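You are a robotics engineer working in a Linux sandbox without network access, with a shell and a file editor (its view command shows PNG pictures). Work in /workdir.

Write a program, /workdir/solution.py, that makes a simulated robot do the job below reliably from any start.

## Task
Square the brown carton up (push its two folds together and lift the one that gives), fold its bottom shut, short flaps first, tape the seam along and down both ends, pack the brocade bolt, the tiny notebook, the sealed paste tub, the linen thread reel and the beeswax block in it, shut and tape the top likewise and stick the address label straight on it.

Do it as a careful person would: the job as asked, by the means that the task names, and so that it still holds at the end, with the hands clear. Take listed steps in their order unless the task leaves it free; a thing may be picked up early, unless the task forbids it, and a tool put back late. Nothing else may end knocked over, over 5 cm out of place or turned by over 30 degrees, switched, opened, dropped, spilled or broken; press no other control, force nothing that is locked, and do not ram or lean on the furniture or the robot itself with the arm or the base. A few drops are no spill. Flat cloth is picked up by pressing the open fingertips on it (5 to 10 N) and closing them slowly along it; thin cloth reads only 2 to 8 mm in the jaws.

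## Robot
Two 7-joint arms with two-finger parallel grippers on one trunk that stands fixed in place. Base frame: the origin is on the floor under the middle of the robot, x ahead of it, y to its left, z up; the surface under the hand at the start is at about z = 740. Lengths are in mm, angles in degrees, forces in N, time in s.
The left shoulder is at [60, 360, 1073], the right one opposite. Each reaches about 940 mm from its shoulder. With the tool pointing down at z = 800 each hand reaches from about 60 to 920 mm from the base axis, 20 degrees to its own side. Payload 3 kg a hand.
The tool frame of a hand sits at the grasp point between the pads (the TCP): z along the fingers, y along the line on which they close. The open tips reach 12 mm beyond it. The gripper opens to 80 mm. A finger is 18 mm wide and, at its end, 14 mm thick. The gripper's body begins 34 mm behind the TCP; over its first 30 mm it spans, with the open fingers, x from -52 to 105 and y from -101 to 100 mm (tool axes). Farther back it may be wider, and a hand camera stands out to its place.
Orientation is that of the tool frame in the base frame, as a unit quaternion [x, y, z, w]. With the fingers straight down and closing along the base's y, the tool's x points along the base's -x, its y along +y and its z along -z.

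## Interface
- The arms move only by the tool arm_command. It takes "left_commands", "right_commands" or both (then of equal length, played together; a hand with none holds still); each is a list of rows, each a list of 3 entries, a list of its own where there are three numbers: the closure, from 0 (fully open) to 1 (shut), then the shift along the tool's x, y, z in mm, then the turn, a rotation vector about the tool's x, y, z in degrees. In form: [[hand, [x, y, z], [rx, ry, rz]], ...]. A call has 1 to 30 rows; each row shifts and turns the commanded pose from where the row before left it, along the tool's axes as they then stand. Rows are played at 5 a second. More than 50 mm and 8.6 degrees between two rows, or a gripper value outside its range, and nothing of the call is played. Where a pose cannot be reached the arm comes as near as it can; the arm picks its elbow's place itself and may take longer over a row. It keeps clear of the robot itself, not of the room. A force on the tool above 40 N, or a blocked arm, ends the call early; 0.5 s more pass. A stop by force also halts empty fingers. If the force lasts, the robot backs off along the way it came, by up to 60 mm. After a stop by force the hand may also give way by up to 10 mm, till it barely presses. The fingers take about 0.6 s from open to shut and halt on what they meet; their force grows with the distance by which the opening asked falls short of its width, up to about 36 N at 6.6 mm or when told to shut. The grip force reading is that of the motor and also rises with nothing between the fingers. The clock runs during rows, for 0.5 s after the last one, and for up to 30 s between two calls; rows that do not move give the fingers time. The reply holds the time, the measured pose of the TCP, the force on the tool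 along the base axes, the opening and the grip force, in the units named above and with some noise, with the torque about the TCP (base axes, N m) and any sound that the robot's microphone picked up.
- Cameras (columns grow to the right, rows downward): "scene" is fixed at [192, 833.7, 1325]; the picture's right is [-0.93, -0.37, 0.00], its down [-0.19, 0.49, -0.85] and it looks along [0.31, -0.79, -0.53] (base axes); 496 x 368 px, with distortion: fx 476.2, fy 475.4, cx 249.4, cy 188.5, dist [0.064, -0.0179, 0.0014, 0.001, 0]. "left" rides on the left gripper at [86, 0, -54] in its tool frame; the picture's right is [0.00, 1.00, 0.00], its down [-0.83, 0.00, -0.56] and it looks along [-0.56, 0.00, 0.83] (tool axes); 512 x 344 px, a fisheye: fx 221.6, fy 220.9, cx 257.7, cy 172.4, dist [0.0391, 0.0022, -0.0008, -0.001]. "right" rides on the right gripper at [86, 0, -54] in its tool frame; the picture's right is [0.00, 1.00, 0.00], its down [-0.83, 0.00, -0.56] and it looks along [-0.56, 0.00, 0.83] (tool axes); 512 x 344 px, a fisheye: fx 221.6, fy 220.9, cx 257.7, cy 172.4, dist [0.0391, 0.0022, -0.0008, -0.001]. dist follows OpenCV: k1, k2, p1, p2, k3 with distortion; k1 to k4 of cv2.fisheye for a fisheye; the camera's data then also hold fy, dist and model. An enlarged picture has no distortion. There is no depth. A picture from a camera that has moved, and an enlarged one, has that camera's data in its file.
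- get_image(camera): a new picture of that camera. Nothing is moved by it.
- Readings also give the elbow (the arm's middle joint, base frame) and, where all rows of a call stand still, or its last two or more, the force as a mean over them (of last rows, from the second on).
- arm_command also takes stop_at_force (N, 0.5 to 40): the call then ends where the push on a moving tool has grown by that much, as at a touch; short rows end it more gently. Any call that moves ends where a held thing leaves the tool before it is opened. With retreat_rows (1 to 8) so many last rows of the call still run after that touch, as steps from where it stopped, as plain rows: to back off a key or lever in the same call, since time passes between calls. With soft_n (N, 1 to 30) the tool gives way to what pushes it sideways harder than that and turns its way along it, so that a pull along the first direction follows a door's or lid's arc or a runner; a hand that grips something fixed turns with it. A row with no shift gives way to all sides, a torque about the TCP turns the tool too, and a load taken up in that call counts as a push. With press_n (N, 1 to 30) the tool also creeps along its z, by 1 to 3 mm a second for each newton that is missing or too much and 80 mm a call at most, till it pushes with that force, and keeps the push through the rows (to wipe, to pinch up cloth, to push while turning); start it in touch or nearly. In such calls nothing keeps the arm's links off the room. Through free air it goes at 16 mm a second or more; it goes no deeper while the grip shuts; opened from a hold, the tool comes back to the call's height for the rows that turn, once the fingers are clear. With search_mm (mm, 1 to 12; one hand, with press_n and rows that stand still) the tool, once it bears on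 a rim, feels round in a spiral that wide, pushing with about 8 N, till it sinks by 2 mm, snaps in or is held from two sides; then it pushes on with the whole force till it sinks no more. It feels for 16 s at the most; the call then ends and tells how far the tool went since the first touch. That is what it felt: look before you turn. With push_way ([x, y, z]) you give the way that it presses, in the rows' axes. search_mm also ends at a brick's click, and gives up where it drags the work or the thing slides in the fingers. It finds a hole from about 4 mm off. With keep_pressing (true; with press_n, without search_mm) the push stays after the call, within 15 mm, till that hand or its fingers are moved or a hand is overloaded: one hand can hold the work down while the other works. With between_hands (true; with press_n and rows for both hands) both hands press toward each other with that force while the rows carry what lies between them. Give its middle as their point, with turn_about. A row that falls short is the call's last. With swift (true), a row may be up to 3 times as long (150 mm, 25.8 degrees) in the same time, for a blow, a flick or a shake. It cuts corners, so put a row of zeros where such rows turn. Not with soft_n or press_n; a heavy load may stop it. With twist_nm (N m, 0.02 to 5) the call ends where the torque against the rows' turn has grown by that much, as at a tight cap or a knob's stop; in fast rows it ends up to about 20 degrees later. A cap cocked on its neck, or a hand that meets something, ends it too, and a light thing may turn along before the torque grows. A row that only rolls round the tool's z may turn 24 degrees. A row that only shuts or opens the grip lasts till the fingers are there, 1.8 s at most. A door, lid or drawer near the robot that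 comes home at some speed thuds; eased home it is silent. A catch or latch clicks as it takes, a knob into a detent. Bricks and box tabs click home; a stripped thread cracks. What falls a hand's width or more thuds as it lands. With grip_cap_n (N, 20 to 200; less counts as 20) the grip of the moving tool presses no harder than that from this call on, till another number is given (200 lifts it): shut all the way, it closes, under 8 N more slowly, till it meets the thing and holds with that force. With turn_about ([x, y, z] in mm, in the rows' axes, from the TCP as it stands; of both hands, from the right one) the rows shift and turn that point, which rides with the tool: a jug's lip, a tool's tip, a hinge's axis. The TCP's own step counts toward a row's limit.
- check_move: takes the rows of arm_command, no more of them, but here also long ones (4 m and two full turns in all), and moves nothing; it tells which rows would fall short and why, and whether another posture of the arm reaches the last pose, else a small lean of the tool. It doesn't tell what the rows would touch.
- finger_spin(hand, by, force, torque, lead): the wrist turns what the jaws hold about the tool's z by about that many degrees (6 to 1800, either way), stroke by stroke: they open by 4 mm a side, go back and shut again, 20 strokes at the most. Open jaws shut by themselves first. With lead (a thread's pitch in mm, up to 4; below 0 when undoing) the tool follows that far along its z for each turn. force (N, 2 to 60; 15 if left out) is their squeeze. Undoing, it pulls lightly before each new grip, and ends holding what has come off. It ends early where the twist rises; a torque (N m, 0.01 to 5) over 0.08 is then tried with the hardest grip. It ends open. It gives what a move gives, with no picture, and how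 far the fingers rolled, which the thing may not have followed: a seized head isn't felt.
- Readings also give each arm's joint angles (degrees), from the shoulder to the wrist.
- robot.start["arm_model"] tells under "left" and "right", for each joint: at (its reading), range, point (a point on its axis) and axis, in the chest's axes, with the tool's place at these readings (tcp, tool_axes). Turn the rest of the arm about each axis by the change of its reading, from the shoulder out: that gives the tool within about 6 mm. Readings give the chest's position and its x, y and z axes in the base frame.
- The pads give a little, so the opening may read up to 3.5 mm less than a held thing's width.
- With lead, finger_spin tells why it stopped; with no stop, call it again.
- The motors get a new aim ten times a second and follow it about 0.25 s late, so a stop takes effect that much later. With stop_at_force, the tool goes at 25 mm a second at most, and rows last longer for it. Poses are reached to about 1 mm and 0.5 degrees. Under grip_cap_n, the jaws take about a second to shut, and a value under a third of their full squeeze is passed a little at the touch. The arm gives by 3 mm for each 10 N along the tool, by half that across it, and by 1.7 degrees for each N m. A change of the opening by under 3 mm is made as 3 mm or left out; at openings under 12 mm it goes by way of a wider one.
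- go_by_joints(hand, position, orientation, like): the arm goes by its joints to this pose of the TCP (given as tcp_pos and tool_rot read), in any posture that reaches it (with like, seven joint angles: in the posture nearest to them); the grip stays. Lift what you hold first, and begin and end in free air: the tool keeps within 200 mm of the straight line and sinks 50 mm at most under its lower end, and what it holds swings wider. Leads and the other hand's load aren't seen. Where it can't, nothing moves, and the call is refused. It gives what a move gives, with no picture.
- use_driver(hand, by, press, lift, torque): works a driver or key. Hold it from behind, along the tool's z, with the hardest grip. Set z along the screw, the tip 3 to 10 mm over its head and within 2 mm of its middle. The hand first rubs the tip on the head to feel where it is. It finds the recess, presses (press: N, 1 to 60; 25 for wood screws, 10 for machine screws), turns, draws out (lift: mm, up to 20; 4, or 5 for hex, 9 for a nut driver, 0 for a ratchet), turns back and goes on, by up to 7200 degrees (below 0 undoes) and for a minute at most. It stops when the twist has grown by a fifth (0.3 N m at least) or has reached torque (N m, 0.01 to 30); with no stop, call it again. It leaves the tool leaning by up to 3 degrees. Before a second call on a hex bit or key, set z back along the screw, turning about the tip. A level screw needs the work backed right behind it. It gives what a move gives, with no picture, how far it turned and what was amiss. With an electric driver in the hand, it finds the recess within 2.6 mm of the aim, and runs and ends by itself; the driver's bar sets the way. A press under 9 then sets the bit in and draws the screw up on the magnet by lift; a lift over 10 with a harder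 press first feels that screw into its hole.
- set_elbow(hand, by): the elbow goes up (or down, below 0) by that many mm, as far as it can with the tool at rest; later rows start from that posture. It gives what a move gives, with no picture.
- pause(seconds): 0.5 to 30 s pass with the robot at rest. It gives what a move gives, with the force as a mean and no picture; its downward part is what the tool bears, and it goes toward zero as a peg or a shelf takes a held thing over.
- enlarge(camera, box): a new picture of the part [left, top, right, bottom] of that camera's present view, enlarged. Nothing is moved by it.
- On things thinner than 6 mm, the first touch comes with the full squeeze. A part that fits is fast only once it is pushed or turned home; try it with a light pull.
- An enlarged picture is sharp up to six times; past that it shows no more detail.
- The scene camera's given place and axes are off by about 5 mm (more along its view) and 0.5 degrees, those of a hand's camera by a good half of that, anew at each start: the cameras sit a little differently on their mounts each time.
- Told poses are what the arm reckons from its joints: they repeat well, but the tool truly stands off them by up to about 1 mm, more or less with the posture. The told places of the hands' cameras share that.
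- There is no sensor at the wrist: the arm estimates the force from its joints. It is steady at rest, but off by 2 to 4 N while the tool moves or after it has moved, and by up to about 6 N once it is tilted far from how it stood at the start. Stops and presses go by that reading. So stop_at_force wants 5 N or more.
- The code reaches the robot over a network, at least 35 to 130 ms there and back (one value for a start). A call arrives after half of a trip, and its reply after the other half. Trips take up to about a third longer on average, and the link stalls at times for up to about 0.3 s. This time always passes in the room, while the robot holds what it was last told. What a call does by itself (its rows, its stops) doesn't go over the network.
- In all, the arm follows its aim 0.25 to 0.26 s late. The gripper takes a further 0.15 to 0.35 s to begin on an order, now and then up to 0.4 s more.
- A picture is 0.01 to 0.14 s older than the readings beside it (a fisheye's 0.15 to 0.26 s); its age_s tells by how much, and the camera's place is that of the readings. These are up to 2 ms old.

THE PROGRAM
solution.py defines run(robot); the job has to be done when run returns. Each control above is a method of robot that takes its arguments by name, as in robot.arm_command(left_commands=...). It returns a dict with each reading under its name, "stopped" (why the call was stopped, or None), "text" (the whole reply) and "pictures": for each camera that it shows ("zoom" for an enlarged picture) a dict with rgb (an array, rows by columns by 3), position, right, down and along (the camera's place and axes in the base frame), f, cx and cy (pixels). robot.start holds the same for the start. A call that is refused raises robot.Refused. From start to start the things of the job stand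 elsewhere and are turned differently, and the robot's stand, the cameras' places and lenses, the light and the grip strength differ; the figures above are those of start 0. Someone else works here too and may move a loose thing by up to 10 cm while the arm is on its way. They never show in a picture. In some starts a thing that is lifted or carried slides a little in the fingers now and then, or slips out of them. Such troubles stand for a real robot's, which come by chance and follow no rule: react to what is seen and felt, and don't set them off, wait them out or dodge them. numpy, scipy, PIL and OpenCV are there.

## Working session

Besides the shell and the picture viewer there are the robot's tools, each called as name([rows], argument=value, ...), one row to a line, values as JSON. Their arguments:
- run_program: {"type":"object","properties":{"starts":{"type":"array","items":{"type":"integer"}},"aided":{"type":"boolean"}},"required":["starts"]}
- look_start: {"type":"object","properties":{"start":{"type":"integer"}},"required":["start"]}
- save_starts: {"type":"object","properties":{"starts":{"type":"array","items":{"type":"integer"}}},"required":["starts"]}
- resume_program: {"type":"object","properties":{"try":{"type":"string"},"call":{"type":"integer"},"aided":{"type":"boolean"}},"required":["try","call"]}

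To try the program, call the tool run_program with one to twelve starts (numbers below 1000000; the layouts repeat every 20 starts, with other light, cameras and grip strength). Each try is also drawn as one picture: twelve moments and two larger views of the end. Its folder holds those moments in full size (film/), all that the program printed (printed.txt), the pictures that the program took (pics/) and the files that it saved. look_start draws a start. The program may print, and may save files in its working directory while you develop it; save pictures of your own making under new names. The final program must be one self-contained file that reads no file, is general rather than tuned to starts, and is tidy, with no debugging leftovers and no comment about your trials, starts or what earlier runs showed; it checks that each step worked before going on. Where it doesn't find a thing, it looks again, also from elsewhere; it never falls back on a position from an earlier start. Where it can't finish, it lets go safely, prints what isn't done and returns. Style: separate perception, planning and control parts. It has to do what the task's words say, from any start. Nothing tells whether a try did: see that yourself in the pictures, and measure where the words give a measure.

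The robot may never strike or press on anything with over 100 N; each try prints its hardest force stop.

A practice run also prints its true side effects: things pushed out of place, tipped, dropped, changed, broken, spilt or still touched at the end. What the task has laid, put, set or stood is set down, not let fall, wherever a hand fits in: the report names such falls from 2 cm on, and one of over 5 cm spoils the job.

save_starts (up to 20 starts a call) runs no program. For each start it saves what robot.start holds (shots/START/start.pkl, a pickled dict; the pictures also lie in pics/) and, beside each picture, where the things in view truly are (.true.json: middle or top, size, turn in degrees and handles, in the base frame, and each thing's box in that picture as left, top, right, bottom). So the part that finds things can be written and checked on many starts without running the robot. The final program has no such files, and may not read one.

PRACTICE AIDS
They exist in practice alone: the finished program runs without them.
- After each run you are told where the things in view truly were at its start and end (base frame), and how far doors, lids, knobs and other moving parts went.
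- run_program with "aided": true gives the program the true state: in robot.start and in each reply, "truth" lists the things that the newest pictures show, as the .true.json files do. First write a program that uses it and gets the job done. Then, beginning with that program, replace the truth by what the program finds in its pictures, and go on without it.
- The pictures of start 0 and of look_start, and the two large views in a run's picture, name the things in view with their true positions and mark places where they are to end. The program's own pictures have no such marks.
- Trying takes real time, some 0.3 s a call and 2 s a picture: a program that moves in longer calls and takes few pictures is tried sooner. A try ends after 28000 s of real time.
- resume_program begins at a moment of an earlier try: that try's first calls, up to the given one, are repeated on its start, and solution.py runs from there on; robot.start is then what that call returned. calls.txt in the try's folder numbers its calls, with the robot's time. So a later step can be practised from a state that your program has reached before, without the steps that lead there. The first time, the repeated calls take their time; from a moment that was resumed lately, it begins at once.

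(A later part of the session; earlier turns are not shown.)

```bash
cd /workdir; cat src/h_job.py
```

```text
# =============================================================================
# Control: the steps of the job
# =============================================================================

TRIES = 3
CARRY_Z = 1010.0


class Job:
    """Each step begins with a look, acts, and raises Trouble unless it sees or feels that it worked."""

    def __init__(self, robot):
        self.arms = Arms(robot)
        self.eyes = Eyes(self.arms)
        self.room = self.site = self.label = None
        self.goods = {}                     # where each good was last seen
        self.guesses, self.seen = [], None  # what the carton may be like now, and what it was seen to be
        self.gun = None                     # where the gun belongs
        self.gun_grip = None                # the right hand in the gun's frame, once it has been taken from there
        self.taken_from = None              # where the left hand took the good that it carries

    def steps(self):
        return [("find the things", self.survey),
                ("square the carton up", self.square),
                ("stand it bottom up", self.stand_up),
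                ("turn it lengthwise", self.turn_onto_site),
                ("fold its bottom shut", self.fold),
                ("tape its bottom", self.tape),
                ("tip it onto its end", partial(self.turn_over, TIP_OVER, BOTTOM_UP, ON_END)),
                ("set it upright", partial(self.turn_over, SET_UPRIGHT, ON_END, UPRIGHT)),
                ("spread its top flaps", self.spread),
                *[(f"pack the {stow.good.name}", partial(self.pack, stow)) for stow in STOWAGES],
                ("fold its top shut", self.fold),
                ("tape its top", self.tape),
                ("stick the label on", self.stick_label)]

    def attempt(self, name, step):
        """Try a step a few times. Gives the last try's trouble, or None once it has worked."""
        for _ in range(TRIES):
            try:
                return step()
            except Trouble as trouble:
                print(f"Trouble while trying to {name}: {trouble}")
                last = trouble
                self.withdraw()
        return last

    def withdraw(self):
        """Put back what is carried, let go, and bring both hands back the way their fingers point, and up."""
        arms = self.arms
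        for hand in ("right", "left"):
            try:
                if hand == "right" and self.holds_gun():
                    arms.move(speed=15, exact=False, right=arms.aim[hand] @ pose((35, 0, 0)))
                    self.return_gun()
                if hand == "left" and self.taken_from is not None and arms.opening(hand) > 15:
                    self.put_back()
                if arms.opening(hand) > arms.asked[hand] + 1:
                    arms.jaws(hand, min(OPEN, arms.opening(hand) + 10), 3)
                back = arms.aim[hand] @ pose((0, 0, -35))
                up = within_reach(hand, raised(back, max(0, SAFE_Z - back[2, 3])))
                arms.move(speed=25, rest=1, exact=False, **{hand: [back, up]})
            except Trouble as trouble:
                print(f"Trouble while withdrawing the {hand} hand: {trouble}")
        self.taken_from = None

    # Keeping track of the carton.

    def expect(self, *guesses):
        """Say what the carton may be like once the hands have been at it, the intended state first."""
        self.guesses, self.seen = list(guesses), None

    def sight_carton(self, views):
        """The carton as these views show it, or None."""
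        carton, found = follow_carton(views, self.guesses, self.eyes.hands())
        self.seen = carton if found.support > 0.47 and found.count > 40 else None
        if self.seen:
            self.guesses = [carton]
        return self.seen

    def watch(self, *where):
        """Both hands' views of the carton, from opposite sides."""
        self.arms.go_look(**{hand: watching(side, self.guesses[0].middle, *where) for hand, side in HANDS.items()})
        views = self.eyes.look(*HANDS)
        self.sight_carton(views)
        self.arms.untwist(*HANDS)
        return views

    def carton(self):
        """The carton as it is now, looked at from several sides if need be."""
        for bearing in (55, 90, 125):
            if not self.seen:
                self.watch(bearing)
        require(self.seen, "the carton is not to be seen in a known state")
        return self.seen

    # The steps.

    def survey(self):
        arms, eyes = self.arms, self.eyes
        shots = []
        for x in (400, 520, 300):
            arms.go_look(opening=OPEN, **{hand: survey_pose(side, x) for hand, side in HANDS.items()})
            shots += [eyes.shoot(hand) for hand in HANDS]
            views = eyes.views(shots)
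            flat, board, gun = find_flat_carton(views), find_goods_board(views), find_gun(views)
            if not any(thing is None for thing in (flat, board, gun)):
                break
        else:
            raise Trouble("the carton, the goods' board or the tape gun is not to be seen")
        middle = Carton(LYING, flat.values).middle
        aside = {"left": viewing_goods(board), "right": viewing_gun(gun)}
        near = {}
        for hand, other in (("left", "right"), ("right", "left")):
            for view in trimming_poses(HANDS[hand], middle):
                arms.go_look(height=980, **{hand: view, other: aside[other]})
                shots.append(eyes.shoot(hand))
            near[other] = eyes.shoot(other)
        eyes.trims = {}
        eyes.trims, flat = trim_cameras(eyes.views(shots), [hand for hand, _ in shots], flat.values)
        require(flat.support > 0.6, "the views of the flat carton do not agree")
        views = eyes.views(shots + list(near.values()))
        goods_view, gun_view = eyes.views([near["left"], near["right"]])
        self.room = Room(find_table(views), find_goods_board(views), find_gun([gun_view]))
        require(not any(thing is None for thing in vars(self.room).values()), "the table's layout is not clear")
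        self.gun, self.label = self.room.gun, self.room.gun @ LABEL_ON_GUN
        self.goods = find_goods([goods_view], self.room.goods_board)
        self.site = choose_site(self.room, self.goods)
        self.seen = Carton(LYING, vec(*flat.values, 0, 0, 0, 0))
        self.guesses = [self.seen]

    def hover(self, hands):
        """Bring the shut hands to hands(site) over the flat carton, looking till it stays put. Gives its frame."""
        for _ in range(TRIES):
            flat = self.carton().site
            self.arms.travel(height=950, opening=0, **hands(flat))
            carton = self.sight_carton(self.eyes.look(*HANDS)) or self.carton()
            if gap(flat, carton.site)[0] < 15:
                return carton.site
        raise Trouble("the carton does not stay put")

    def slide_clear(self):
        """Slide the flat carton, if need be, to where the hands have room beside its folds."""
        if choose_flat(self.room, self.carton().site) is None:
            return
        start = self.hover(lambda flat: both(on_flat_carton, (flat, 130)))
        end = choose_flat(self.room, start)
        if end is not None:
            self.expect(self.seen.moved(end), self.seen)
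            self.arms.move(**both(on_flat_carton, (start, 8)))
            self.arms.move(speed=8, rest=1, **both(on_flat_carton, (start, -3.5)))
            self.arms.move(speed=12, turn=3, rest=1, **both(on_flat_carton, (end, -3.5)))
            self.arms.move(rest=1, **both(on_flat_carton, (end, 130)))
            self.sight_carton(self.eyes.look(*HANDS))

    def square(self):
        arms = self.arms
        if self.carton().shear < 7:
            for _ in range(TRIES):
                self.slide_clear()
                flat = self.hover(lambda at: {"left": on_low_fold(at, -15, 130),
                                              "right": on_lifting_fold(at, 2, -15, 130)})
                if choose_flat(self.room, flat) is None:
                    break
            carton, angle = self.seen, 13
            self.expect(carton.bent([SHEAR], angle, 2, 60))
            self.part_walls(flat)
        else:
            carton, flat, angle = self.seen, self.seen.site, self.seen.shear
            arms.travel(opening={"left": 0, "right": OPEN}, left=raised(off_rising_wall(flat, angle), 150),
                        right=over_lifting_fold(flat, angle, -8, 150))
        self.expect(carton.bent([SHEAR], 83, 2, 110))
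        self.raise_wall(flat, angle)
        require(self.carton().shear > 65, "the carton fell flat again")

    def part_walls(self, flat):
        """Push the two folds together and lift the one that gives, till the walls stay apart."""
        arms = self.arms
        arms.move(left=[on_low_fold(flat, -8, 4), on_low_fold(flat, -3)], rest=1,
                  right=[on_lifting_fold(flat, 2, -8, 5), on_lifting_fold(flat, 2, -3)])
        steps = ((2, 2.5), (5.5, 2.5), (5.5, 11), (11, 11), (16, 7), (20, 5), (26, 4), (32, 4), (38, 4))
        arms.move(speed=8, left=[on_low_fold(flat, push) for _, push in steps],
                  right=[on_lifting_fold(flat, *step) for step in steps])
        arms.move(left=on_low_fold(flat, 0),
                  right=[on_lifting_fold(flat, *step) for step in ((28, 2), (18, 0), (12, -8))])

    def raise_wall(self, flat, angle):
        """Carry the lifted fold up and well past square, and hold it there: the card springs back."""
        arms = self.arms

        def holding(at):
            return over_lifting_fold(flat, at, 2, np.interp(at, (40, 60), (3, -1)))

        arms.move(opening={"right": OPEN}, left=off_rising_wall(flat, angle),
                  right=over_lifting_fold(flat, angle, -8, 70))
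        arms.move(speed=15, right=over_lifting_fold(flat, angle, -8, 3))
        angles = [angle, *np.arange(5 * (angle // 5) + 10, 101, 5)]
        arms.move(speed=5, left=[off_rising_wall(flat, at) for at in angles], right=[holding(at) for at in angles])
        away = pose(flat[:3, 0] * -25 + (0, 0, 25)) @ arms.aim["left"]
        arms.move(left=[away, put(flat, (-330, 0, 250), down(180))])
        arms.move(right=[holding(at) for at in range(105, 131, 5)], rest=30)
        arms.move(speed=25, right=[holding(at) for at in range(125, 89, -5)]
                  + [pose(flat[:3, 0] * out + (0, 0, up)) @ holding(90) for out, up in ((30, 8), (60, 60))])

    def carry(self, roll, way):
        """Squeeze the carton between the hands, take it along the way and let it go."""
        arms, first, last = self.arms, way[0], way[-1]

        def hands(*steps):
            return both(roll.hand, *[(roll.carton(*at), push, rise) for at, push, rise in steps])

        arms.travel(opening=30, rest=0, **both(roll.beside, (first[0],)))
        arms.move(rest=1, **hands((first, -50, 100), (first, -28, 0)))
        arms.move(speed=10, rest=2, **hands((first, 4, 0)))
        arms.move(speed=30, turn=7, **hands(*[(at, 4, 0) for at in way[1:-1]]))
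        arms.move(speed=20, rest=1, **hands((last, 4, 0)))
        away = hands((last, -15, 0), (last, -50, 20), (last, -70, 130))
        arms.move(**{hand: away[hand] + [roll.beside(side, last[0])] for hand, side in HANDS.items()})

    def stand_up(self):
        carton = self.carton()
        if carton.stance == LYING:
            stand = choose_stand(self.room, self.site)
            self.expect(carton.moved(stand, BOTTOM_UP).bent([SHEAR], carton.shear, 60, 100),
                        carton.bent([SHEAR], carton.shear, 40, 110))
            grip_height = STAND_UP.heights[0] + STAND_UP.grip[1]
            start = carton.site @ pose((grip_height * cosd(carton.shear) / sind(carton.shear), 0, 0))
            self.carry(STAND_UP, STAND_UP.way(start, stand))
        require(self.carton().stance == BOTTOM_UP, "the carton does not stand")

    def off_site(self, carton):
        distance, angle = gap(carton.site, self.site)
        return distance > 18 or angle > 6

    def turn_onto_site(self):
        """Take the carton by a standing flap, and turn it so that its seam runs away from the robot."""
        arms = self.arms
        carton = self.carton()
        if self.off_site(carton):
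            start = carton.site
            arms.travel(opening={"right": 40}, right=[on_standing_flap(start, 60), on_standing_flap(start, 0)])
            self.expect(carton.moved(self.site).bent([SHEAR], carton.shear, 60, 100), carton)
            require(arms.jaws("right", 0) > 0.8, "the fingers missed the flap")
            arms.move(turn=7, rest=1, right=[on_standing_flap(blend(start, self.site, share), 12)
                                             for share in np.linspace(0, 1, 7)] + [on_standing_flap(self.site, 0)])
            arms.jaws("right", 30)
            arms.move(right=on_standing_flap(self.site, 60))
        require(not self.off_site(self.carton()), "the carton is not on its site")

    def slide_onto_site(self):
        """Slide the standing carton back between both hands, if it has been moved off its site."""
        carton = self.carton()
        if self.off_site(carton):
            roll, share = (TIP_OVER, 0) if carton.stance == BOTTOM_UP else (SET_UPRIGHT, 1)
            self.expect(carton.moved(self.site), carton)
            self.carry(roll, [(crosswise(blend(carton.site, self.site, part)), share, 0) for part in (0, 0.7, 1)])

    def fold(self):
        if self.carton().flaps(LONG_FLAPS).max() < 15:
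            self.fold_short_flaps()
        self.crease_long_flaps()

    def fold_short_flaps(self):
        """Bend both short flaps in, far past level, so that they stay down."""
        arms = self.arms
        carton = self.carton()
        hands = partial(both, lambda side, x, height: at_short_flap(side, carton.site, carton.stance, x, height))
        wide = 142 - 60 * sind(min(0, carton.flaps(SHORT_FLAPS).min()))
        self.expect(carton.bent(SHORT_FLAPS, 90, -10, 110).bent([SHEAR], 90, 80, 100))
        arms.travel(opening=0, rest=0, **hands((wide, 105), (wide, 52)))
        arms.move(opening=OPEN, rest=4, **hands((142, 52)))
        arms.move(speed=12, **hands((135, 48), (119, 35), (119, -36), (137, -36)))
        arms.call("pause", seconds=5)
        arms.move(**hands((119, -20), (119, 110)))
        require(self.carton().flaps(SHORT_FLAPS).min() > 65, "a short flap stands up again")

    def crease_long_flaps(self):
        """Bend both long flaps in at once, raising them first if they are spread. They spring half way back."""
        arms = self.arms
        carton = self.carton()
        hands = partial(both, lambda side, *step: creasing(side, carton.site, carton.stance, *step))
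        edges = partial(both, lambda side, *step: at_long_flap_edge(side, carton.site, carton.stance, *step))
        outward = min(90, -carton.flaps(LONG_FLAPS).min())
        self.expect(carton.bent(LONG_FLAPS, 50 if outward < 20 else 25, -95, 90))
        if outward < 20:
            arms.travel(opening=OPEN, rest=0, **hands((-max(0, outward), -18)))
< truncated lines 287-317 >
...90, 130)) @ arms.aim["right"]])
            arms.go_look(right=watching(-1, carton.middle, 110))
        require(8 < arms.force("left")[2] < 36, "the flaps do not lie as they should under the left hand")
        shut = carton.bent(LONG_FLAPS, SHUT)
        self.expect(shut)
        held = self.sight_carton(self.eyes.look("right")) or shut
        self.expect(held.bent(LONG_FLAPS, SHUT, 0, 90))
        return held

    def holds_gun(self):
        return self.gun_grip is not None and self.arms.asked["right"] == 0 and self.arms.opening("right") > 15

    def reach_for_gun(self):
        """Bring the right hand over the gun's handle, looking till it stays put. Gives the gun's frame."""
        arms, gun = self.arms, self.gun
        for _ in range(TRIES):
            arms.go_look(opening=44, right=viewing_gun(gun))
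            found = find_gun(self.eyes.look("right"))
            if found is None:
                arms.go_look(right=survey_pose(-1))
                found = find_gun(self.eyes.look("right"))
                require(found is not None, "the tape gun is not to be seen")
            arms.untwist("right")
            moved, gun = gap(found, gun)[0], found
            if moved < 40:
                arms.travel(height=900, right=raised(gun @ SHALLOW_GRIP, 33))
                found = follow_handle(self.eyes.look("right"), gun)
                if found is not None and abs(apply(inverse(gun) @ found, HANDLE_GRIP)[1] - HANDLE_GRIP[1]) < 5:
                    return gun
        raise Trouble("the tape gun does not stay put")

    def grip_gun(self, hand):
        require(self.arms.move(right=hand, options={"stop_at_force": 12}), "the fingers met something beside the gun")
        require(20 < self.arms.jaws("right", 0) < 24, "the fingers missed the gun's handle")

    def shift_gun(self, start, end):
        """Move the gun a little way over its board, by the top of its handle."""
        if gap(start, end)[0] > 3:
            self.grip_gun(start @ SHALLOW_GRIP)
            self.arms.move(speed=12, rest=1, right=[raised(gun @ SHALLOW_GRIP, height)
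                                                    for gun, height in ((start, 3), (end, 3), (end, 0))])
            self.arms.jaws("right", 44, 2)

    def take_gun(self):
        gun = self.reach_for_gun()
        if self.gun_grip is None:
            self.gun = gun
        clear = off_feeder(gun, self.room.gun)
        self.shift_gun(gun, clear)
        self.grip_gun(clear @ GUN_GRIP)
        self.gun_grip = GUN_GRIP
        self.arms.move(speed=30, turn=6, right=raising_gun(clear, GUN_GRIP))

    def check_gun(self):
        """See how the gun sits in the fingers, and allow for it if it has slid."""
        hand = self.arms.pose("right")
        gun = follow_handle(self.eyes.look("right"), hand @ inverse(self.gun_grip))
        require(gun is not None and 20 < self.arms.opening("right") < 25, "the gun is not in the fingers as it should be")
        x, _, z = (inverse(gun) @ hand)[:3, 3]
        grip = pose((x, HANDLE_GRIP[1], z), ry(to_rotvec((inverse(gun) @ hand)[:3, :3] @ down(180).T)[1]) @ down(180))
        if max(gap(grip, self.gun_grip)) > 2.5:
            self.gun_grip = grip
        require(max(gap(grip, GUN_GRIP)) < 16, "the gun has slid far in the fingers")

    def return_gun(self):
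        arms, rest = self.arms, off_feeder(self.gun, self.room.gun)
        here, (lowest, *way) = arms.aim["right"], raising_gun(rest, self.gun_grip)
        arms.move(exact=False, right=within_reach("right", raised(here, max(0, 1100 - here[2, 3]))))
        arms.move(right=[way[-1], raised(way[-2], 20)])
        arms.move(speed=25, turn=6, right=[raised(hand, 2) for hand in way[-2::-1] + [lowest]])
        arms.move(right=raised(rest @ self.gun_grip, 0.5), options={"stop_at_force": 15})
        self.gun_grip = None
        arms.jaws("right", 44, 2)
        self.shift_gun(rest, self.gun)
        arms.move(right=raised(arms.aim["right"], 120))

    def lay_tape(self, carton):
        """One strip: up the far end, along the seam and down the near end, where the blade cuts it.

        On the end walls the gun gives way in the jaws, the more the weaker they grip. So the hand is
        wrung against it, farther and farther, which keeps the roller pressed on.
        """
        arms, site, middle = self.arms, carton.site, carton.stance
        grip_force = arms.reading["right_grasp_force"]
        far_pitch = choose_far_pitch(self.room, site, middle, grip_force)
        far_wring = np.interp(grip_force, (23, 33), (np.interp(far_pitch, (FAR_PITCH, 41), (14, 9)), 5))
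        near_wring = np.interp(grip_force, (23, 33), (9, 5))

        def gun(*steps):
            return [taping(site, middle, *step) @ self.gun_grip for step in steps]

        def on_end(end, pitch, *steps):
            return [taping(site, middle, end * AT_WALL, height, pitch, carton.shear - 90) @ self.gun_grip
                    @ turned(rz(end * angle)) for height, angle in steps]

        def check(where):
            require(20 < arms.opening("right") < 32, f"the gun has shifted in the fingers {where}")

        beside, behind = gun((130, 100, 20, 0, -200), (*BEHIND_CARTON[0], far_pitch))
        arms.move(rest=1, right=[within_reach("right", blend(arms.aim["right"], beside, 0.45)), beside, behind])
        arms.settle("right")
        self.check_gun()
        arms.move(rest=1, right=gun(*[(*step, far_pitch) for step in BEHIND_CARTON]))
        arms.settle("right")
        arms.move(speed=8, turn=2, right=on_end(1, far_pitch, (-TAIL - 6, 2), (-TAIL, 4), (-6, far_wring)))
        arms.move(speed=8, turn=5, rest=1, right=on_end(1, far_pitch, (3, 2)) + gun((116, 20, far_pitch), (106, 20, 0)))
        free = arms.force("right")[2]
        for height in (9, 6, 3, 0):
            arms.move(speed=7, rest=1, right=gun((105, height, 0)))
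            if arms.force("right")[2] > free + 7:
                break
        arms.move(speed=8, rest=1, right=gun((80, height, 0)))
        check("at the far end")
        arms.move(left=[raised(arms.aim["left"], 68), pose(site[:3, 1] * 60) @ beside_seam(site, middle, 70),
                        beside_seam(site, middle, 10)])
        arms.move(speed=8, rest=1, left=beside_seam(site, middle, -9))
        arms.move(speed=15, rest=1, right=gun((50, height + 1, -12), (-110, height + 1, -12)))
        check("along the seam")
        arms.move(speed=10, turn=7, rest=1, right=gun((-116, height + 10, -20), (-124, height + 10, NEAR_PITCH),
                                                      (-134, 8, NEAR_PITCH), (-133, -6, NEAR_PITCH)))
        arms.move(speed=8, turn=2, right=on_end(-1, NEAR_PITCH, (-17, 4), (-TAIL - 2, near_wring)))
        check("at the near end")
        arms.heard()
        for pitch in CUT_PITCHES:
            arms.move(speed=6, rest=1, right=on_end(-1, pitch, (-TAIL - 2, near_wring)))
            if "snap" in arms.heard():
                break
        arms.move(speed=8, right=gun((-140, -TAIL - 2, pitch)))
        arms.move(right=gun((-145, 50, -20), (0, 100, 0, 0, -250)))

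    def tape(self):
        if self.holds_gun():
            self.return_gun()
        self.slide_onto_site()
        carton = self.carton()
        self.expect(carton.bent(LONG_FLAPS, SHUT, 0, 90))
        carton = self.hold_shut(carton)
        self.take_gun()
        self.lay_tape(carton)
        self.arms.move(left=pose((0, 30, 100)) @ self.arms.aim["left"])
        self.return_gun()
        self.expect(carton.bent(LONG_FLAPS, SHUT))
        views = self.watch(25, carton.stance + LID + 200)
        seam, tails = tape_cover(views, self.seen) if self.seen else (0, 0)
        if seam < 0.7:
            self.expect(carton.bent(LONG_FLAPS, SHUT, 0, 90))
            raise Trouble("the tape does not hold the flaps down")
        if seam < 1 or tails < 1:
            raise Blemish("the tape has a gap or a short end")

    def turn_over(self, roll, before, after):
        carton = self.carton()
        if carton.stance == before:
            rolled = carton.moved(self.site, after)
            if after == UPRIGHT:
                rolled = rolled.bent([SHEAR], 180 - carton.shear).bent(LONG_FLAPS + SHORT_FLAPS, 0, -30, 30)
            self.expect(rolled, carton)
            self.carry(roll, roll.way(crosswise(carton.site), crosswise(self.site)))
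        require(self.carton().stance == after, "the carton did not roll over")

    def spread(self):
        """Bend the long top flaps out and down, so that they stay out of the hand's way."""
        arms = self.arms
        carton = self.carton()
        hands = partial(both, lambda side, *step: spreading(side, carton.site, *step))
        inward = max(0, carton.flaps(LONG_FLAPS).max()) + 12
        self.expect(carton.bent(LONG_FLAPS, -90, -120, 20))
        arms.travel(opening=0, rest=0, **hands((-inward, 56, 70), (-inward,)))
        arms.move(speed=13, **hands(*[(angle,) for angle in range(0, 151, 10)]))
        arms.call("pause", seconds=4)
        arms.move(speed=25, **hands((120,), (90,), (90, 56, 120)))
        require(self.carton().flaps(LONG_FLAPS).max() < -70, "a long flap stands up again")

    def reach_for(self, stow, site):
        """Bring the left hand close over a good, looking till it stays put. Gives the grip."""
        arms, good, board = self.arms, stow.good, self.room.goods_board
        for distance in (340, 340, 400, 300):
            frame = self.goods.pop(good.name, None)
            if frame is None:
                arms.go_look(height=CARRY_Z, left=viewing_goods(board, distance))
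                frame = find_good(self.eyes.look("left"), good, board[:2, 3], (280, 280), self.goods.values())
                if frame is None:
                    continue
            grip = choose_grip(stow, frame, site)
            arms.travel(height=CARRY_Z, opening=min(OPEN, grip.width + 26), left=raised(grip.hand, 35))
            found = follow_good(self.eyes.look("left"), good, frame, board, self.goods.values())
            if found is not None and norm(found[:2, 3] - frame[:2, 3]) < 12:
                return min(stow.grips(found), key=lambda option: gap(option.hand, grip.hand)[1])
        raise Trouble(f"the {good.name} is not to be seen")

    def put_back(self):
        """Set the good in the left hand down where it was taken from."""
        self.arms.travel(height=CARRY_Z, rest=0, left=raised(self.taken_from, 25))
        self.arms.move(left=self.taken_from, options={"stop_at_force": 10})

    def pack(self, stow):
        arms, site = self.arms, self.carton().site
        grip = self.reach_for(stow, site)
        require(arms.move(left=[raised(grip.hand, 25), grip.hand], options={"stop_at_force": 10}),
                "the fingers met something on their way down")
        require(abs(arms.jaws("left", 0, grip_cap_n=20) - grip.width + 1) < 5, "the fingers missed it")
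        self.taken_from = grip.hand
        try:
            self.lower_into_carton(grip, site)
        except Trouble:
            x, y, _ = apply(inverse(site), arms.reading["left_tcp_pos"])
            if arms.opening("left") > grip.width - 8 or oblong(HALF_LENGTH, HALF_WIDTH)(x, y) > -20:
                raise
            print(f"The {stow.good.name} slipped out of the fingers into the carton.")
        self.taken_from = None
        arms.jaws("left", grip.width + 7, 3)
        arms.move(rest=1, left=raised(arms.aim["left"], max(0, CARRY_Z - arms.aim["left"][2, 3])))

    def lower_into_carton(self, grip, site):
        arms = self.arms
        arms.travel(height=CARRY_Z, left=raised(site @ grip.release, 150))
        self.expect(*self.guesses)
        release = (self.sight_carton(self.eyes.look("right")) or self.carton()).site @ grip.release
        arms.travel(height=release[2, 3] + 150, rest=0, left=raised(release, 25))
        arms.move(left=release, options={"stop_at_force": 10})
        require(arms.opening("left") > grip.width - 8, "it slipped out of the fingers")
        require(gap(arms.pose("left"), release)[0] < 20, "it met something on its way into the carton")

    def take_label(self):
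        """Pinch the label's corner and peel it off its feeder. Gives the frame where it lay."""
        arms = self.arms
        arms.go_look(opening={"left": 0, "right": 30}, right=viewing_gun(self.label @ inverse(LABEL_ON_GUN)))
        label = find_label(self.eyes.look("right"), self.label)
        require(label is not None, "the label is not to be seen")
        arms.travel(height=960, rest=0, right=[on_label(label, 27, 50, 50), on_label(label, 27, 0, 30)])
        arms.move(speed=10, rest=1, right=on_label(label, 27))
        arms.jaws("right", 0)
        peel = ((27, 0, 4), (24, 0, 10), (24, 2, 20), (22, 5, 32), (18, 5, 50), (10, 0, 90))
        arms.move(speed=6, right=[on_label(label @ pose((0, y, 0)), slope, height) for slope, y, height in peel])
        return label

    def stick_label(self):
        arms, carton = self.arms, self.carton()
        place, label = carton.site @ LABEL_ON_LID, self.take_label()
        self.expect(carton)
        arms.move(rest=4, opening={"left": 0}, left=viewing_label(place),
                  right=[on_label(label, 5, 170), on_label(place, 5, 90, 0, 15), on_label(place, 5, 45, 0, 15)])
        corner = arms.pose("right") @ inverse(arms.aim["right"]) @ held_corner(place, 5, 45, 15)
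        slip = follow_held_label(self.eyes.look("left"), corner, self.eyes.hands())
        arms.settle("right")
        aim = place if slip is None else allowing_for(place, *slip)
        arms.move(speed=6, turn=4, rest=2,
                  right=[on_label(aim, 5, 45, 0, 15), on_label(aim, 5, 22, 0, 15), on_label(aim, 5, 18)])
        arms.move(left=[pressing_label(place, 25, 17, height) for height in (60, 20)])
        arms.move(speed=6, rest=2, left=pressing_label(place, 25, 17, -3))
        arms.move(opening=14, rest=3, right=on_label(aim, 5, 22))
        arms.move(speed=6, right=on_label(aim @ pose((0, -40, 0)), 5, 22))
        arms.move(right=on_label(aim @ pose((0, -150, 0)), 5, 80))
        for x, y in ((-30, 17), (-30, -22), (30, -22)):
            arms.move(speed=25, left=[raised(arms.aim["left"], 20), pressing_label(place, x, y, 17)])
            arms.move(speed=8, rest=1, left=pressing_label(place, x, y, -3))
        place = self.carton().site @ LABEL_ON_LID
        label = find_label(self.eyes.look(*HANDS), place)
        require(label is not None, "the label is not on the carton")
        require(abs(wrap(yaw_of(label) - yaw_of(place), 0, 180)) < 6, "the label is not straight")


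def run(robot):
    job = Job(robot)
    steps, undone = job.steps(), []
    for i, (name, step) in enumerate(steps):
        trouble = job.attempt(name, step)
        if isinstance(trouble, Blemish):
            undone.append(f"{name} in full")
        elif trouble:
            undone += [name for name, _ in steps[i:]]
            break
    print("Not done: " + ", ".join(undone) + "." if undone else "The carton is packed, taped and labelled.")
```

```bash
cd /workdir; cat src/e_poses.py
```

```text
# =============================================================================
# Planning: the hand poses of each step
#
# A "site" is a frame on the table under the carton's middle, with x along the
# seam (away from the robot). `side` is +1 for the left hand, -1 for the right.
# =============================================================================

HANDS = {"left": 1, "right": -1}
TIP = (0, 0, 12)                        # the fingers' end in the tool frame
FRONT_TIP = (9, 0, 12)                  # its edge on the camera's side
CAMERA = vec(86, 0, -54)
CAMERA_TILT = 34.1
SHOULDER, ARM_LENGTH = vec(60, 360, 1073), 700
FOLDED_ARM = 530                        # by how much the elbow can shorten that
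WRIST = (88, 207)                       # off the tool's axis, and behind the TCP
WRIST_RADIUS = 52


def down(bearing):
    """Fingers straight down, the camera standing out toward this bearing."""
    return rz(bearing) @ np.diag([1.0, -1.0, -1.0])


def overreach(hand, hand_pose):
    """By how much the wrist would be farther from the shoulder than the arm comfortably reaches."""
    x, y, z = apply(inverse(hand_pose), SHOULDER * (1, HANDS[hand], 1))
    return math.hypot(math.hypot(x, y) - WRIST[0], z + WRIST[1]) - ARM_LENGTH


def left_wrist_axis(hand_pose):
    """Points on the axis of the left wrist's cross joint, which stands out to one side of the forearm."""
    inward = unit(apply(inverse(hand_pose), SHOULDER) * (1, 1, 0))
    centre = WRIST[0] * inward - (0, 0, WRIST[1])
    return apply(hand_pose, centre + np.outer((0, 45, 90), np.cross(inward, (0, 0, 1))))


def within_reach(hand, hand_pose):
    """The pose, drawn in toward the shoulder as far as need be."""
    inward = unit((SHOULDER * (1, HANDS[hand], 1) - hand_pose[:3, 3]) * (1, 1, 0))
    trials = (pose(inward * distance) @ hand_pose for distance in range(0, 400, 5))
    return next((trial for trial in trials if overreach(hand, trial) <= 0), hand_pose)


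def both(hand_pose, *steps):
    """Ways for the two hands from hand_pose(side, *step)."""
    return {hand: [hand_pose(side, *step) for step in steps] for hand, side in HANDS.items()}


def looking(target, distance, direction, bearing, above=12):
    """The pose whose camera sees the target along `direction`, `above` degrees over the picture's middle."""
    rotation = axes(direction, x=(cosd(bearing), sind(bearing), 0)) @ ry(CAMERA_TILT - above)
    return pose(target - unit(direction) * distance - rotation @ CAMERA, rotation)


def survey_pose(side, x=400):
    return pose((x, side * 215, 1190), ry(6) @ down(180))


def trimming_poses(side, target):
    """Views from three sides, which tell a camera's own offsets from the carton's place."""
    return [looking(target, 310, (forward, -side * inward, -1), side * bearing)
            for forward, inward, bearing in ((0.45, 0.2, 169), (0.15, 0.2, 90), (-0.1, 0.1, 17))]


def viewing_goods(board, distance=340):
    return looking(board[:3, 3], distance, (0.3, 0, -1), 180, 12)


def watching(side, target, bearing=55, height=430):
    """A view of the carton for the left hand from this bearing, for the right from the opposite one."""
    bearing += 0 if side > 0 else 180
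    eye = vec(target[0] + 275 * cosd(bearing), target[1] + 275 * sind(bearing), TABLE_Z + height)
    return looking(target, norm(target - eye), target - eye, bearing)


# Squaring up. `flat` lies under the front wall's middle, with x toward the fold that lifts.

def lifting_fold(angle):
    return vec(HALF_LENGTH + 2 * HALF_WIDTH * cosd(angle) + BOARD * sind(angle), 0,
               BOARD + 2 * HALF_WIDTH * sind(angle) - BOARD * cosd(angle))


def on_flat_carton(side, flat, height):
    """The shut fingers on top of the flat carton, to slide it."""
    x, top = (-30, 9.5) if side > 0 else (160, 12.5)
    return put(flat, (x, 0, top + height), down(90 + 90 * side), TIP)


def on_low_fold(flat, push, height=1.5):
    """The shut left fingers against the fold that stays down, backing the carton."""
    return put(flat, (-HALF_LENGTH + push, 0, height + 3), down(180), (-9, 0, 9))


def off_rising_wall(flat, angle):
    """The same, but giving way to the end wall once that has risen as far as the hand."""
    corner = vec(43, 0, 54.5)
    shift = ry(-max(0, angle - 49)) @ corner - corner
    return on_low_fold(flat, shift[0], 1.5 + shift[2])


def on_lifting_fold(flat, angle, push, height=2.5):
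    """The shut right fingers against the fold that lifts, pushing toward the other one."""
    fold = lifting_fold(angle)
    point = fold - push * unit(fold + vec(HALF_LENGTH, 0, 0)) + vec(0, 0, height)
    return put(flat, point, ry(-3) @ down(0), (-9, 0, 9))


def over_lifting_fold(flat, angle, push, height):
    """The open right hand with one finger behind the lifted fold and the other on the upper wall."""
    point = (lifting_fold(angle)[0] - push, 0, 2 * BOARD + 2 * HALF_WIDTH * sind(angle) + height)
    lean = np.interp(angle, (30, 55, 80, 100), (12, 20, 20, 12))
    return put(flat, point, ry(lean) @ down(-90), (0, -40, 12 - 80 * sind(lean) / cosd(lean)))


# Rolling the carton a quarter turn between the two hands. The frames have x toward the robot's right.

@dataclass(frozen=True)
class Roll:
    half: float         # from the carton's middle to the walls that are squeezed
    heights: tuple      # of its middle, before and after
    lift: float
    grip: tuple         # y and z of the fingers from its middle, before the roll
    twist: float        # of the hands about the squeeze, before the roll

    def carton(self, place, share, lift=0.0):
        height = self.heights[0] + (self.heights[1] - self.heights[0]) * share + lift
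        return place @ pose((0, 0, height), rx(-90 * share))

    def way(self, start, end):
        """The carton's place, share of the turn and lift, from where it is taken up to where it is set down."""
        steps = ((0, 0), (0, self.lift / 2), (0.3, self.lift), (0.7, 0.9 * self.lift), (1, 20), (1, 0))
        return [(blend(start, end, share), share, lift) for share, lift in steps]

    def hand(self, side, carton, push, rise=0.0):
        rotation = rx(self.twist) @ ry(-75 * side) @ down(0 if side > 0 else 180)
        return raised(put(carton, (-side * (self.half - push), *self.grip), rotation, FRONT_TIP), rise)

    def beside(self, side, frame):
        """A hand half way between pointing down and squeezing, well clear of the carton."""
        hand = put(frame, (-side * (self.half + 120), 0, 310), ry(-45 * side) @ down(-90))
        return within_reach("left" if side > 0 else "right", hand)


STAND_UP = Roll(OUTER_LENGTH, (OUTER_WIDTH, BOTTOM_UP - 1), 75, (-20, 47), 35)
TIP_OVER = Roll(OUTER_WIDTH, (BOTTOM_UP + 0.5, ON_END), 65, (-45, 20), 40)
SET_UPRIGHT = Roll(OUTER_WIDTH, (ON_END, UPRIGHT + 2), 60, (-28, 45), 80)


def crosswise(site):
    return site @ turned(rz(-90))


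def on_standing_flap(site, height):
    """The right hand on the long flap at -y of the carton that stands bottom up."""
    return put(site, (0, -HALF_WIDTH - BOARD / 2, BOTTOM_UP + RIM + 58 + height), down(0))


# Folding. Heights count from the walls' upper edge, or from the shut flaps' face.

def at_short_flap(side, site, middle, x, height):
    """The open left hand at the far end, the right at the near end; the inner finger does the work."""
    return put(site, (side * x, side * 12, middle + RIM + height), down(90 * side), TIP)


def at_long_flap_edge(side, site, middle, angle, push):
    """The fingers' backs against the free edge of a long flap that stands `angle` outward."""
    point = (0, side * (HALF_WIDTH + 76 * sind(angle) - push), middle + RIM + 1.5 + 76 * cosd(angle))
    return put(site, point, rx(-20 * side) @ down(90 * side), (-9, 0, 0))


def on_long_flap(side, site, middle, x, angle, push, rotation, tips):
    """The hand with the nearest of its `tips` on the outer face of a long flap that stands `angle` inward."""
    flap = pose((x, side * (HALF_WIDTH + BOARD / 2), middle + LID - BOARD / 2), rx(side * angle))
    rotation, centre = flap[:3, :3].T @ rotation, np.mean(tips, 0)
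    proud = max(-side * (rotation @ (tip - centre))[1] for tip in tips)
    return put(site @ flap, (0, side * (BOARD / 2 + proud - push), 53), rotation, centre)


def creasing(side, site, middle, angle, push=0):
    rotation = rx(-side * np.interp(angle, (0, 60), (20, 40))) @ down(90 * side)
    return on_long_flap(side, site, middle, 0, angle, push, rotation, [vec(x, 0, 12) for x in (-9, 9)])


def spreading(side, site, angle, radius=56, rise=0):
    """The shut fingers on the inner face of a top flap that stands `angle` outward."""
    point = (0, side * (HALF_WIDTH + radius * sind(angle)), UPRIGHT + LONG_HINGE - 0.5 + radius * cosd(angle) + rise)
    lean = np.interp(angle, (60, 160), (12, 26))
    return put(site, point, rx(-lean * side) @ down(90 * side), (np.interp(angle, (90, 110), (9, -9)), 0, 12))


ASTRIDE_OPENING = 47


def astride(site, middle, angle, push=0):
    """The left hand across the seam at the near end, its left finger on the left flap."""
    return on_long_flap(1, site, middle, -75, angle, push, down(180), [vec(0, ASTRIDE_OPENING / 2, 12)])


def on_right_flap(site, middle, angle, push=0):
    """The shut right fingers at the far end, leaning away from the left hand."""
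    tips = [vec(x, y, 12) for x in (-9, 9) for y in (-13.5, 13.5)]
    return on_long_flap(-1, site, middle, 86, angle, push, ry(15) @ rx(38) @ down(0), tips)


def beside_seam(site, middle, height):
    """The left hand on the left flap, leaning out of the gun's way."""
    return put(site, (0, 58, middle + LID + height), rx(-40) @ down(90), FRONT_TIP)


# Taping.

GUN_GRIP = pose(HANDLE_GRIP, down(180))         # the right hand in the gun's frame
SHALLOW_GRIP = raised(GUN_GRIP, 12)
ROLLER, GUN_NOSE = vec(141, -50.5, 0), vec(148, -50, -29)
AT_WALL = OUTER_LENGTH + 10                     # the roller's middle, pressing lightly on an end wall
FAR_PITCH, NEAR_PITCH, CUT_PITCHES = 25, -62, (-50, -45, -41, -37)
TAIL = 56                                       # how far the tape is to reach down each end
BEHIND_CARTON = ((155, 25), (134, -TAIL - 12))  # the roller's way to the tape's beginning


def taping(site, middle, x, height, pitch, yaw=0, y=0):
    """The gun's frame, its roller's middle at x and `height`, its handle leaning `pitch` toward +x."""
    rotation = np.column_stack([(-sind(pitch), 0, -cosd(pitch)), (cosd(pitch), 0, -sind(pitch)), (0, -1, 0)])
    return put(site, (x, y, middle + LID + height), rz(yaw) @ rotation, ROLLER)


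def off_feeder(gun, board):
    """Where the gun is to lie for the hand to get down around its handle without meeting the label feeder."""
    shortfall = -90 - apply(inverse(board) @ gun @ GUN_GRIP, (0, -101, 0))[1]
    return pose(board[:3, 1] * max(0, shortfall)) @ gun


def raising_gun(gun, grip):
    """The right hand tips the gun up on its nose before lifting it: held level, it would swing in the jaws."""
    tipped = [gun @ pose(GUN_NOSE - (2.5 * angle, 0, 0), ry(angle)) @ pose(-GUN_NOSE) for angle in (5, 15, 28, 40)]
    hands = [within_reach("right", frame @ grip) for frame in tipped]
    return hands + [within_reach("right", raised(hands[-1], 130))]


def viewing_gun(gun):
    return looking(apply(gun, (-25, -45, 10)), 300, (0.25, 0, -1), yaw_of(gun) + 180, 14)


# The label: taken by the corner that stands off its feeder, and laid on the right flap.

LABEL_ON_GUN = pose((-10, -153.7, LABEL_Z - GUN_Z))
LABEL_ON_LID = pose((0, -HALF_WIDTH / 2, UPRIGHT + LID))


def on_label(label, slope, height=0, back=0, roll=0):
    """The right hand at the label's corner, pointing along its y and `slope` downward."""
    rotation = ry(-roll) @ axes((0, cosd(slope), -sind(slope)), y=(0, 0, 1))
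    return put(label, LABEL_PINCH + (0, 0, height), rotation, (0, 0, 6 + back))


def held_corner(label, slope, height, roll):
    """The frame of the label's corner in the fingers, when the hand is on_label like this."""
    return label @ pose(LABEL_PINCH + (0, 0, height), ry(-roll) @ rx(-slope))


def allowing_for(place, x, y, yaw):
    """Where to aim a label that has shifted and turned about its corner, for it to land on this place."""
    return place @ inverse(pose(LABEL_PINCH + (x, y, 0), rz(yaw)) @ pose(-LABEL_PINCH))


def viewing_label(label):
    return looking(apply(label, (0, 0, 40)), 230, label[:3, :3] @ (0, -0.1, -1), yaw_of(label) + 90, 14)


def pressing_label(label, x, y, height):
    return put(label, (x, y, height), rx(-12) @ down(90), FRONT_TIP)


# Packing. The hand fits into the carton only lengthwise; crosswise it stays above the rim.

@dataclass(frozen=True)
class Grip:
    hand: np.ndarray        # the left hand on the good
    width: float            # of the good between the fingers
    release: np.ndarray     # the hand in the site's frame, when the good is in its place


@dataclass(frozen=True)
class Stowage:
    good: Good
    release: np.ndarray     # as a Grip's, for the first of the tilts
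    depth: float            # of the fingertips below the good's top
    turns: tuple            # the turns of the grip about the good that will do
    offset: float = 0.0     # of the grip from the good's middle
    tilts: tuple = (0,)

    def grips(self, frame):
        """The ways to take the good that lies at `frame`."""
        point = (self.offset, 0, self.good.size[2] / 2 + TIP[2] - self.depth)
        return [Grip(frame @ turned(rz(turn)) @ pose(point, ry(tilt) @ down(180)),
                     self.good.size[0 if turn % 180 == 90 else 1],
                     raised(self.release @ turned(ry(tilt - self.tilts[0])), (self.tilts[0] - tilt) / 2.5))
                for turn in self.turns for tilt in self.tilts]


FLOOR = 6.5
OVER_RIM = UPRIGHT + LONG_HINGE - 0.5 - 34      # TCP height at which the hand's body meets the rim
ALL_ROUND = tuple(range(0, 360, 30))
STOWAGES = (Stowage(BOLT, pose((48, -17, OVER_RIM + 3), down(180)), 16, (0, 180), offset=58, tilts=(19, 10, 0)),
            Stowage(NOTEBOOK, pose((0, -22, FLOOR + 56), down(90)), 14.5, (0, 180), offset=-4),
            Stowage(TUB, pose((0, 44, FLOOR + 37), rx(15) @ down(90)), 19, ALL_ROUND, tilts=(15,)),
            Stowage(REEL, pose((0, 44, FLOOR + 70), down(90)), 19, ALL_ROUND),
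            Stowage(WAX, pose((0, -22, FLOOR + 59), down(90)), 16, (0, 90, 180, 270)))
```

```bash
cd /workdir; sed -n 285,320p src/h_job.py; cat src/g_arms.py
```

```text
        if outward < 20:
            arms.travel(opening=OPEN, rest=0, **hands((-max(0, outward), -18)))
        else:
            arms.travel(opening=OPEN, rest=0, **edges((outward, -20)))
            arms.move(speed=12, **edges((outward, -1), *[(angle, 0) for angle in np.linspace(outward, 0, 10)[1:]]))
        arms.move(speed=10, **hands(*[(angle, 0) for angle in range(15, 76, 15)]))
        arms.move(speed=4, **hands((90, 0), (90, 4)))
        arms.call("pause", seconds=4)
        arms.move(speed=25, **hands((70, 0), (45, -8), (20, -25), (0, -50)))
        require(self.carton().flaps(LONG_FLAPS).min() > 8, "a long flap did not take its fold")

    def hold_shut(self, carton):
        """Press both long flaps down with the left hand, and see where that has left the carton.

        If they stand steeply, the right hand folds one first.
        """
        arms, site, middle = self.arms, carton.site, carton.stance
        shut = astride(site, middle, 90)
        if carton.flaps(LONG_FLAPS).min() > (20 if middle == BOTTOM_UP else 62):
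            arms.go_look(right=watching(-1, carton.middle, 110))
            arms.travel(opening=OPEN, rest=0, left=raised(shut, 70))
            arms.move(speed=14, left=raised(shut, 16))
            arms.jaws("left", ASTRIDE_OPENING, 2)
            arms.move(speed=7, rest=2, left=raised(shut, -8))
        else:
            arc = [(angle, 0) for angle in range(15, 91, 15)]
            arms.travel(opening={"left": ASTRIDE_OPENING, "right": 0}, rest=0,
                        left=raised(astride(site, middle, 0, -110), 90), right=on_right_flap(site, middle, 0, -25))
            arms.move(speed=11, right=[on_right_flap(site, middle, *step) for step in (*arc, (90, 4))])
            arms.move(left=astride(site, middle, 0, -25))
            arms.move(speed=11, left=[astride(site, middle, *step) for step in arc[:-1]])
            arms.move(speed=7, rest=2, left=[shut, raised(shut, -8)])
            arms.move(right=[on_right_flap(site, middle, 90, -40), pose((0, -90, 130)) @ arms.aim["right"]])
            arms.go_look(right=watching(-1, carton.middle, 110))
        require(8 < arms.force("left")[2] < 36, "the flaps do not lie as they should under the left hand")
        shut = carton.bent(LONG_FLAPS, SHUT)
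# =============================================================================
# Control: the arms and their cameras
# =============================================================================

OPEN = 80.0
SAFE_Z = 1060.0         # a TCP height at which a hand passes over everything on the table
LONGEST_ROW = vec(49, 8.5)
WRIST_MIDDLE = 96       # the left hand's bearing in the middle of its wrist's range


def bearing_and_lean(hand_pose):
    """Split a hand's rotation into from_rotvec(lean) @ down(bearing)."""
    z = hand_pose[:3, 2]
    lean = unit(np.cross((0, 0, -1), z)) * math.degrees(math.acos(np.clip(-z[2], -1, 1)))
    return yaw_of(from_rotvec(-lean) @ hand_pose[:3, :3]), lean


def paced(ways, speed, turn, landing=8.0, gain=14.0):
    """One pose a row for each hand, along ways that they cover together; slower at corners and ends."""
    legs = []
    for i in range(len(next(iter(ways.values()))) - 1):
        gaps = np.array([gap(way[i], way[i + 1]) for way in ways.values()])
        length = max(gaps[:, 0].max(), gaps[:, 1].max() * speed / turn)
        if length > 0.05:
            legs.append((i, length, np.array([way[i + 1][:3, 3] - way[i][:3, 3] for way in ways.values()]) / length))
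    paces = [gain] + [min(speed, gain / max(1e-3, np.linalg.norm(after[2] - before[2], axis=1).max()))
                      for before, after in zip(legs, legs[1:])] + [landing / 2]
    for k in range(len(legs) - 1, 0, -1):
        paces[k] = min(paces[k], math.sqrt(paces[k + 1] ** 2 + 2 * gain * legs[k][1]))
    rows = {hand: [] for hand in ways}
    for k, (i, length, _) in enumerate(legs):
        marks = np.linspace(0, length, 41)
        middles = (marks[1:] + marks[:-1]) / 2
        braking = 0.6 * gain if k == len(legs) - 1 else gain
        pace = np.minimum(np.sqrt(paces[k] ** 2 + 2 * gain * middles),
                          np.sqrt(paces[k + 1] ** 2 + 2 * braking * (length - middles)))
        clock = np.concatenate([[0], np.cumsum(np.diff(marks) / np.minimum(pace, speed))])
        count = max(1, math.ceil(clock[-1] - 1e-3))
        for share in np.interp(np.linspace(0, clock[-1], count + 1)[1:], clock, marks) / length:
            for hand, way in ways.items():
                rows[hand].append(blend(way[i], way[i + 1], share))
    return rows


class Arms:
    """Moves the hands through poses in the base frame, and keeps the latest readings."""

    def __init__(self, robot):
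        self.robot, self.reading = robot, robot.start
        self.aim = {hand: self.pose(hand) for hand in HANDS}
        self.bearing = {hand: wrap(bearing_and_lean(self.aim[hand])[0], side * WRIST_MIDDLE)
                        for hand, side in HANDS.items()}
        self.asked = dict.fromkeys(HANDS, OPEN)
        self.sounds = []

    def pose(self, hand):
        return pose(self.reading[hand + "_tcp_pos"], Rotation.from_quat(self.reading[hand + "_tool_rot"]).as_matrix())

    def force(self, hand):
        return vec(*self.reading[hand + "_force"])

    def opening(self, hand):
        return self.reading[hand + "_opening"]

    def call(self, name, **arguments):
        try:
            reply = getattr(self.robot, name)(**arguments)
        except self.robot.Refused as refusal:
            raise Trouble(f"{name} was refused: {refusal}") from None
        if "left_tcp_pos" in reply:
            self.reading = reply
        for line in reply["text"].splitlines():
            if line.startswith("heard:"):
                self.sounds += line[6:].replace(",", " ").split()
        return reply

    def heard(self):
        """The sounds since this was last asked."""
        sounds, self.sounds = self.sounds, []
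        return sounds

    def set_aim(self, hand, aim):
        self.aim[hand] = aim
        self.bearing[hand] = wrap(bearing_and_lean(aim)[0], self.bearing[hand])

    def settle(self, *hands):
        """In free air: allow for most of what these hands stand off their aims."""
        for hand in hands:
            self.set_aim(hand, blend(self.aim[hand], self.pose(hand), 0.6))

    def play(self, rows, options, exact):
        """One call with these poses as its rows. False if it ended at the touch that was asked for."""
        commands, before = {}, dict(self.aim)
        for hand, poses in rows.items():
            steps = [inverse(first) @ second for first, second in zip([before[hand]] + poses, poses)]
            commands[hand + "_commands"] = [
                [1 - self.asked[hand] / OPEN, step[:3, 3].tolist(), to_rotvec(step[:3, :3]).tolist()] for step in steps]
        stopped = self.call("arm_command", **commands, **options)["stopped"]
        short = []
        for hand, poses in rows.items():
            distance, angle = gap(poses[-1], self.pose(hand))
            if stopped or distance > 6 + 0.5 * norm(self.force(hand)) or angle > 6:
                nearest = min(range(len(poses)), key=lambda i: sum(gap(poses[i], self.pose(hand))))
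                poses = poses[:nearest + 1] + [self.pose(hand)]
                short.append(hand)
            for aim in poses:
                self.set_aim(hand, aim)
        if stopped and "stop_at_force" in options:
            return False
        require(not stopped, stopped)
        require(not (short and exact), f"the {' and '.join(short)} hand fell short")
        return True

    def move(self, speed=45, turn=8, rest=0, opening=None, options=None, exact=True, **ways):
        """Take each hand through its pose or poses, at up to `speed` mm and `turn` degrees a row.

        `rest` still rows follow. `opening` is one for all these hands, or a dict by hand.
        Unless the move is `exact`, a hand may end short of its pose.
        """
        ways = {hand: way if isinstance(way, list) else [way] for hand, way in ways.items()}
        if opening is not None:
            self.asked.update(opening if isinstance(opening, dict) else dict.fromkeys(ways, opening))
        count = max(map(len, ways.values()))
        ways = {hand: [self.aim[hand]] + way + way[-1:] * (count - len(way)) for hand, way in ways.items()}
        rows = paced(ways, speed, turn)
        rows = {hand: (rows[hand] + way[-1:] * rest) or way[-1:] for hand, way in ways.items()}
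        while any(rows.values()):
            if not self.play({hand: poses[:30] for hand, poses in rows.items()}, options or {}, exact):
                return False
            rows = {hand: poses[30:] for hand, poses in rows.items()}
            if any(poses and np.any(gap(self.aim[hand], poses[0]) > LONGEST_ROW) for hand, poses in rows.items()):
                bridge = paced({hand: [self.aim[hand], poses[0]] for hand, poses in rows.items()}, speed, turn)
                rows = {hand: bridge[hand] + poses[1:] for hand, poses in rows.items()}
        return True

    def jaws(self, hand, opening, rest=1, **options):
        self.move(opening=opening, rest=rest, options=options, **{hand: self.aim[hand]})
        return self.opening(hand)

    def way_over(self, hand, goal, height):
        """Up, across and down to the goal, the wrist turning the way that its range allows."""
        start = self.aim[hand]
        bearing, lean = bearing_and_lean(goal)
        first = vec(*start[:2, 3], max(start[2, 3], height), self.bearing[hand], *bearing_and_lean(start)[1])
        last = vec(*goal[:2, 3], max(goal[2, 3], height), wrap(bearing, HANDS[hand] * WRIST_MIDDLE), *lean)
        return [within_reach(hand, pose(v[:3], from_rotvec(v[4:]) @ down(v[3])))
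                for v in np.linspace(first, last, 4)] + [goal]

    def travel(self, height=SAFE_Z, rest=1, opening=None, exact=True, **goals):
        """Take each hand through free air to its pose, or to the first of its poses and on through them."""
        ways = {}
        for hand, goal in goals.items():
            goal = goal if isinstance(goal, list) else [goal]
            ways[hand] = self.way_over(hand, goal[0], height) + goal[1:]
        self.move(rest=rest, opening=opening, exact=exact, **ways)
        self.settle(*goals)

    def go_look(self, height=SAFE_Z, opening=None, **goals):
        """Travel as near to these viewing poses as the arms reach."""
        self.travel(height, 1, opening, False, **{hand: within_reach(hand, goal) for hand, goal in goals.items()})

    def untwist(self, *hands):
        """High in free air: bring a shoulder that has wound up back to a plain posture."""
        for hand in hands:
            here, joints = self.pose(hand), self.reading[hand + "_joint angles"]
            if abs(joints[2]) > 45:
                with suppress(Trouble):
                    self.call("go_by_joints", hand=hand, position=here[:3, 3].tolist(),
                              orientation=Rotation.from_matrix(here[:3, :3]).as_quat().tolist(),
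                              like=[wrap(joints[0] + joints[2]), 0, 0, joints[3], 0, *joints[5:]])
                    self.set_aim(hand, here)


class Eyes:
    """Takes the hand cameras' pictures, and knows each camera's colour gains and its trim on the mount."""

    def __init__(self, arms):
        self.arms, self.gains, self.trims = arms, {}, {}

    def shoot(self, hand):
        picture = dict(self.arms.call("get_image", camera=hand)["pictures"][hand], opening=self.arms.opening(hand))
        if hand not in self.gains:
            self.gains[hand] = colour_gains(View(picture))
        return hand, picture

    def views(self, shots):
        return [View(picture, self.trims.get(hand), self.gains[hand]) for hand, picture in shots]

    def look(self, *hands):
        return self.views([self.shoot(hand) for hand in hands])

    def hands(self):
        return [(shape, self.arms.pose(hand)) for hand in HANDS for shape in HAND_SHAPES]
```

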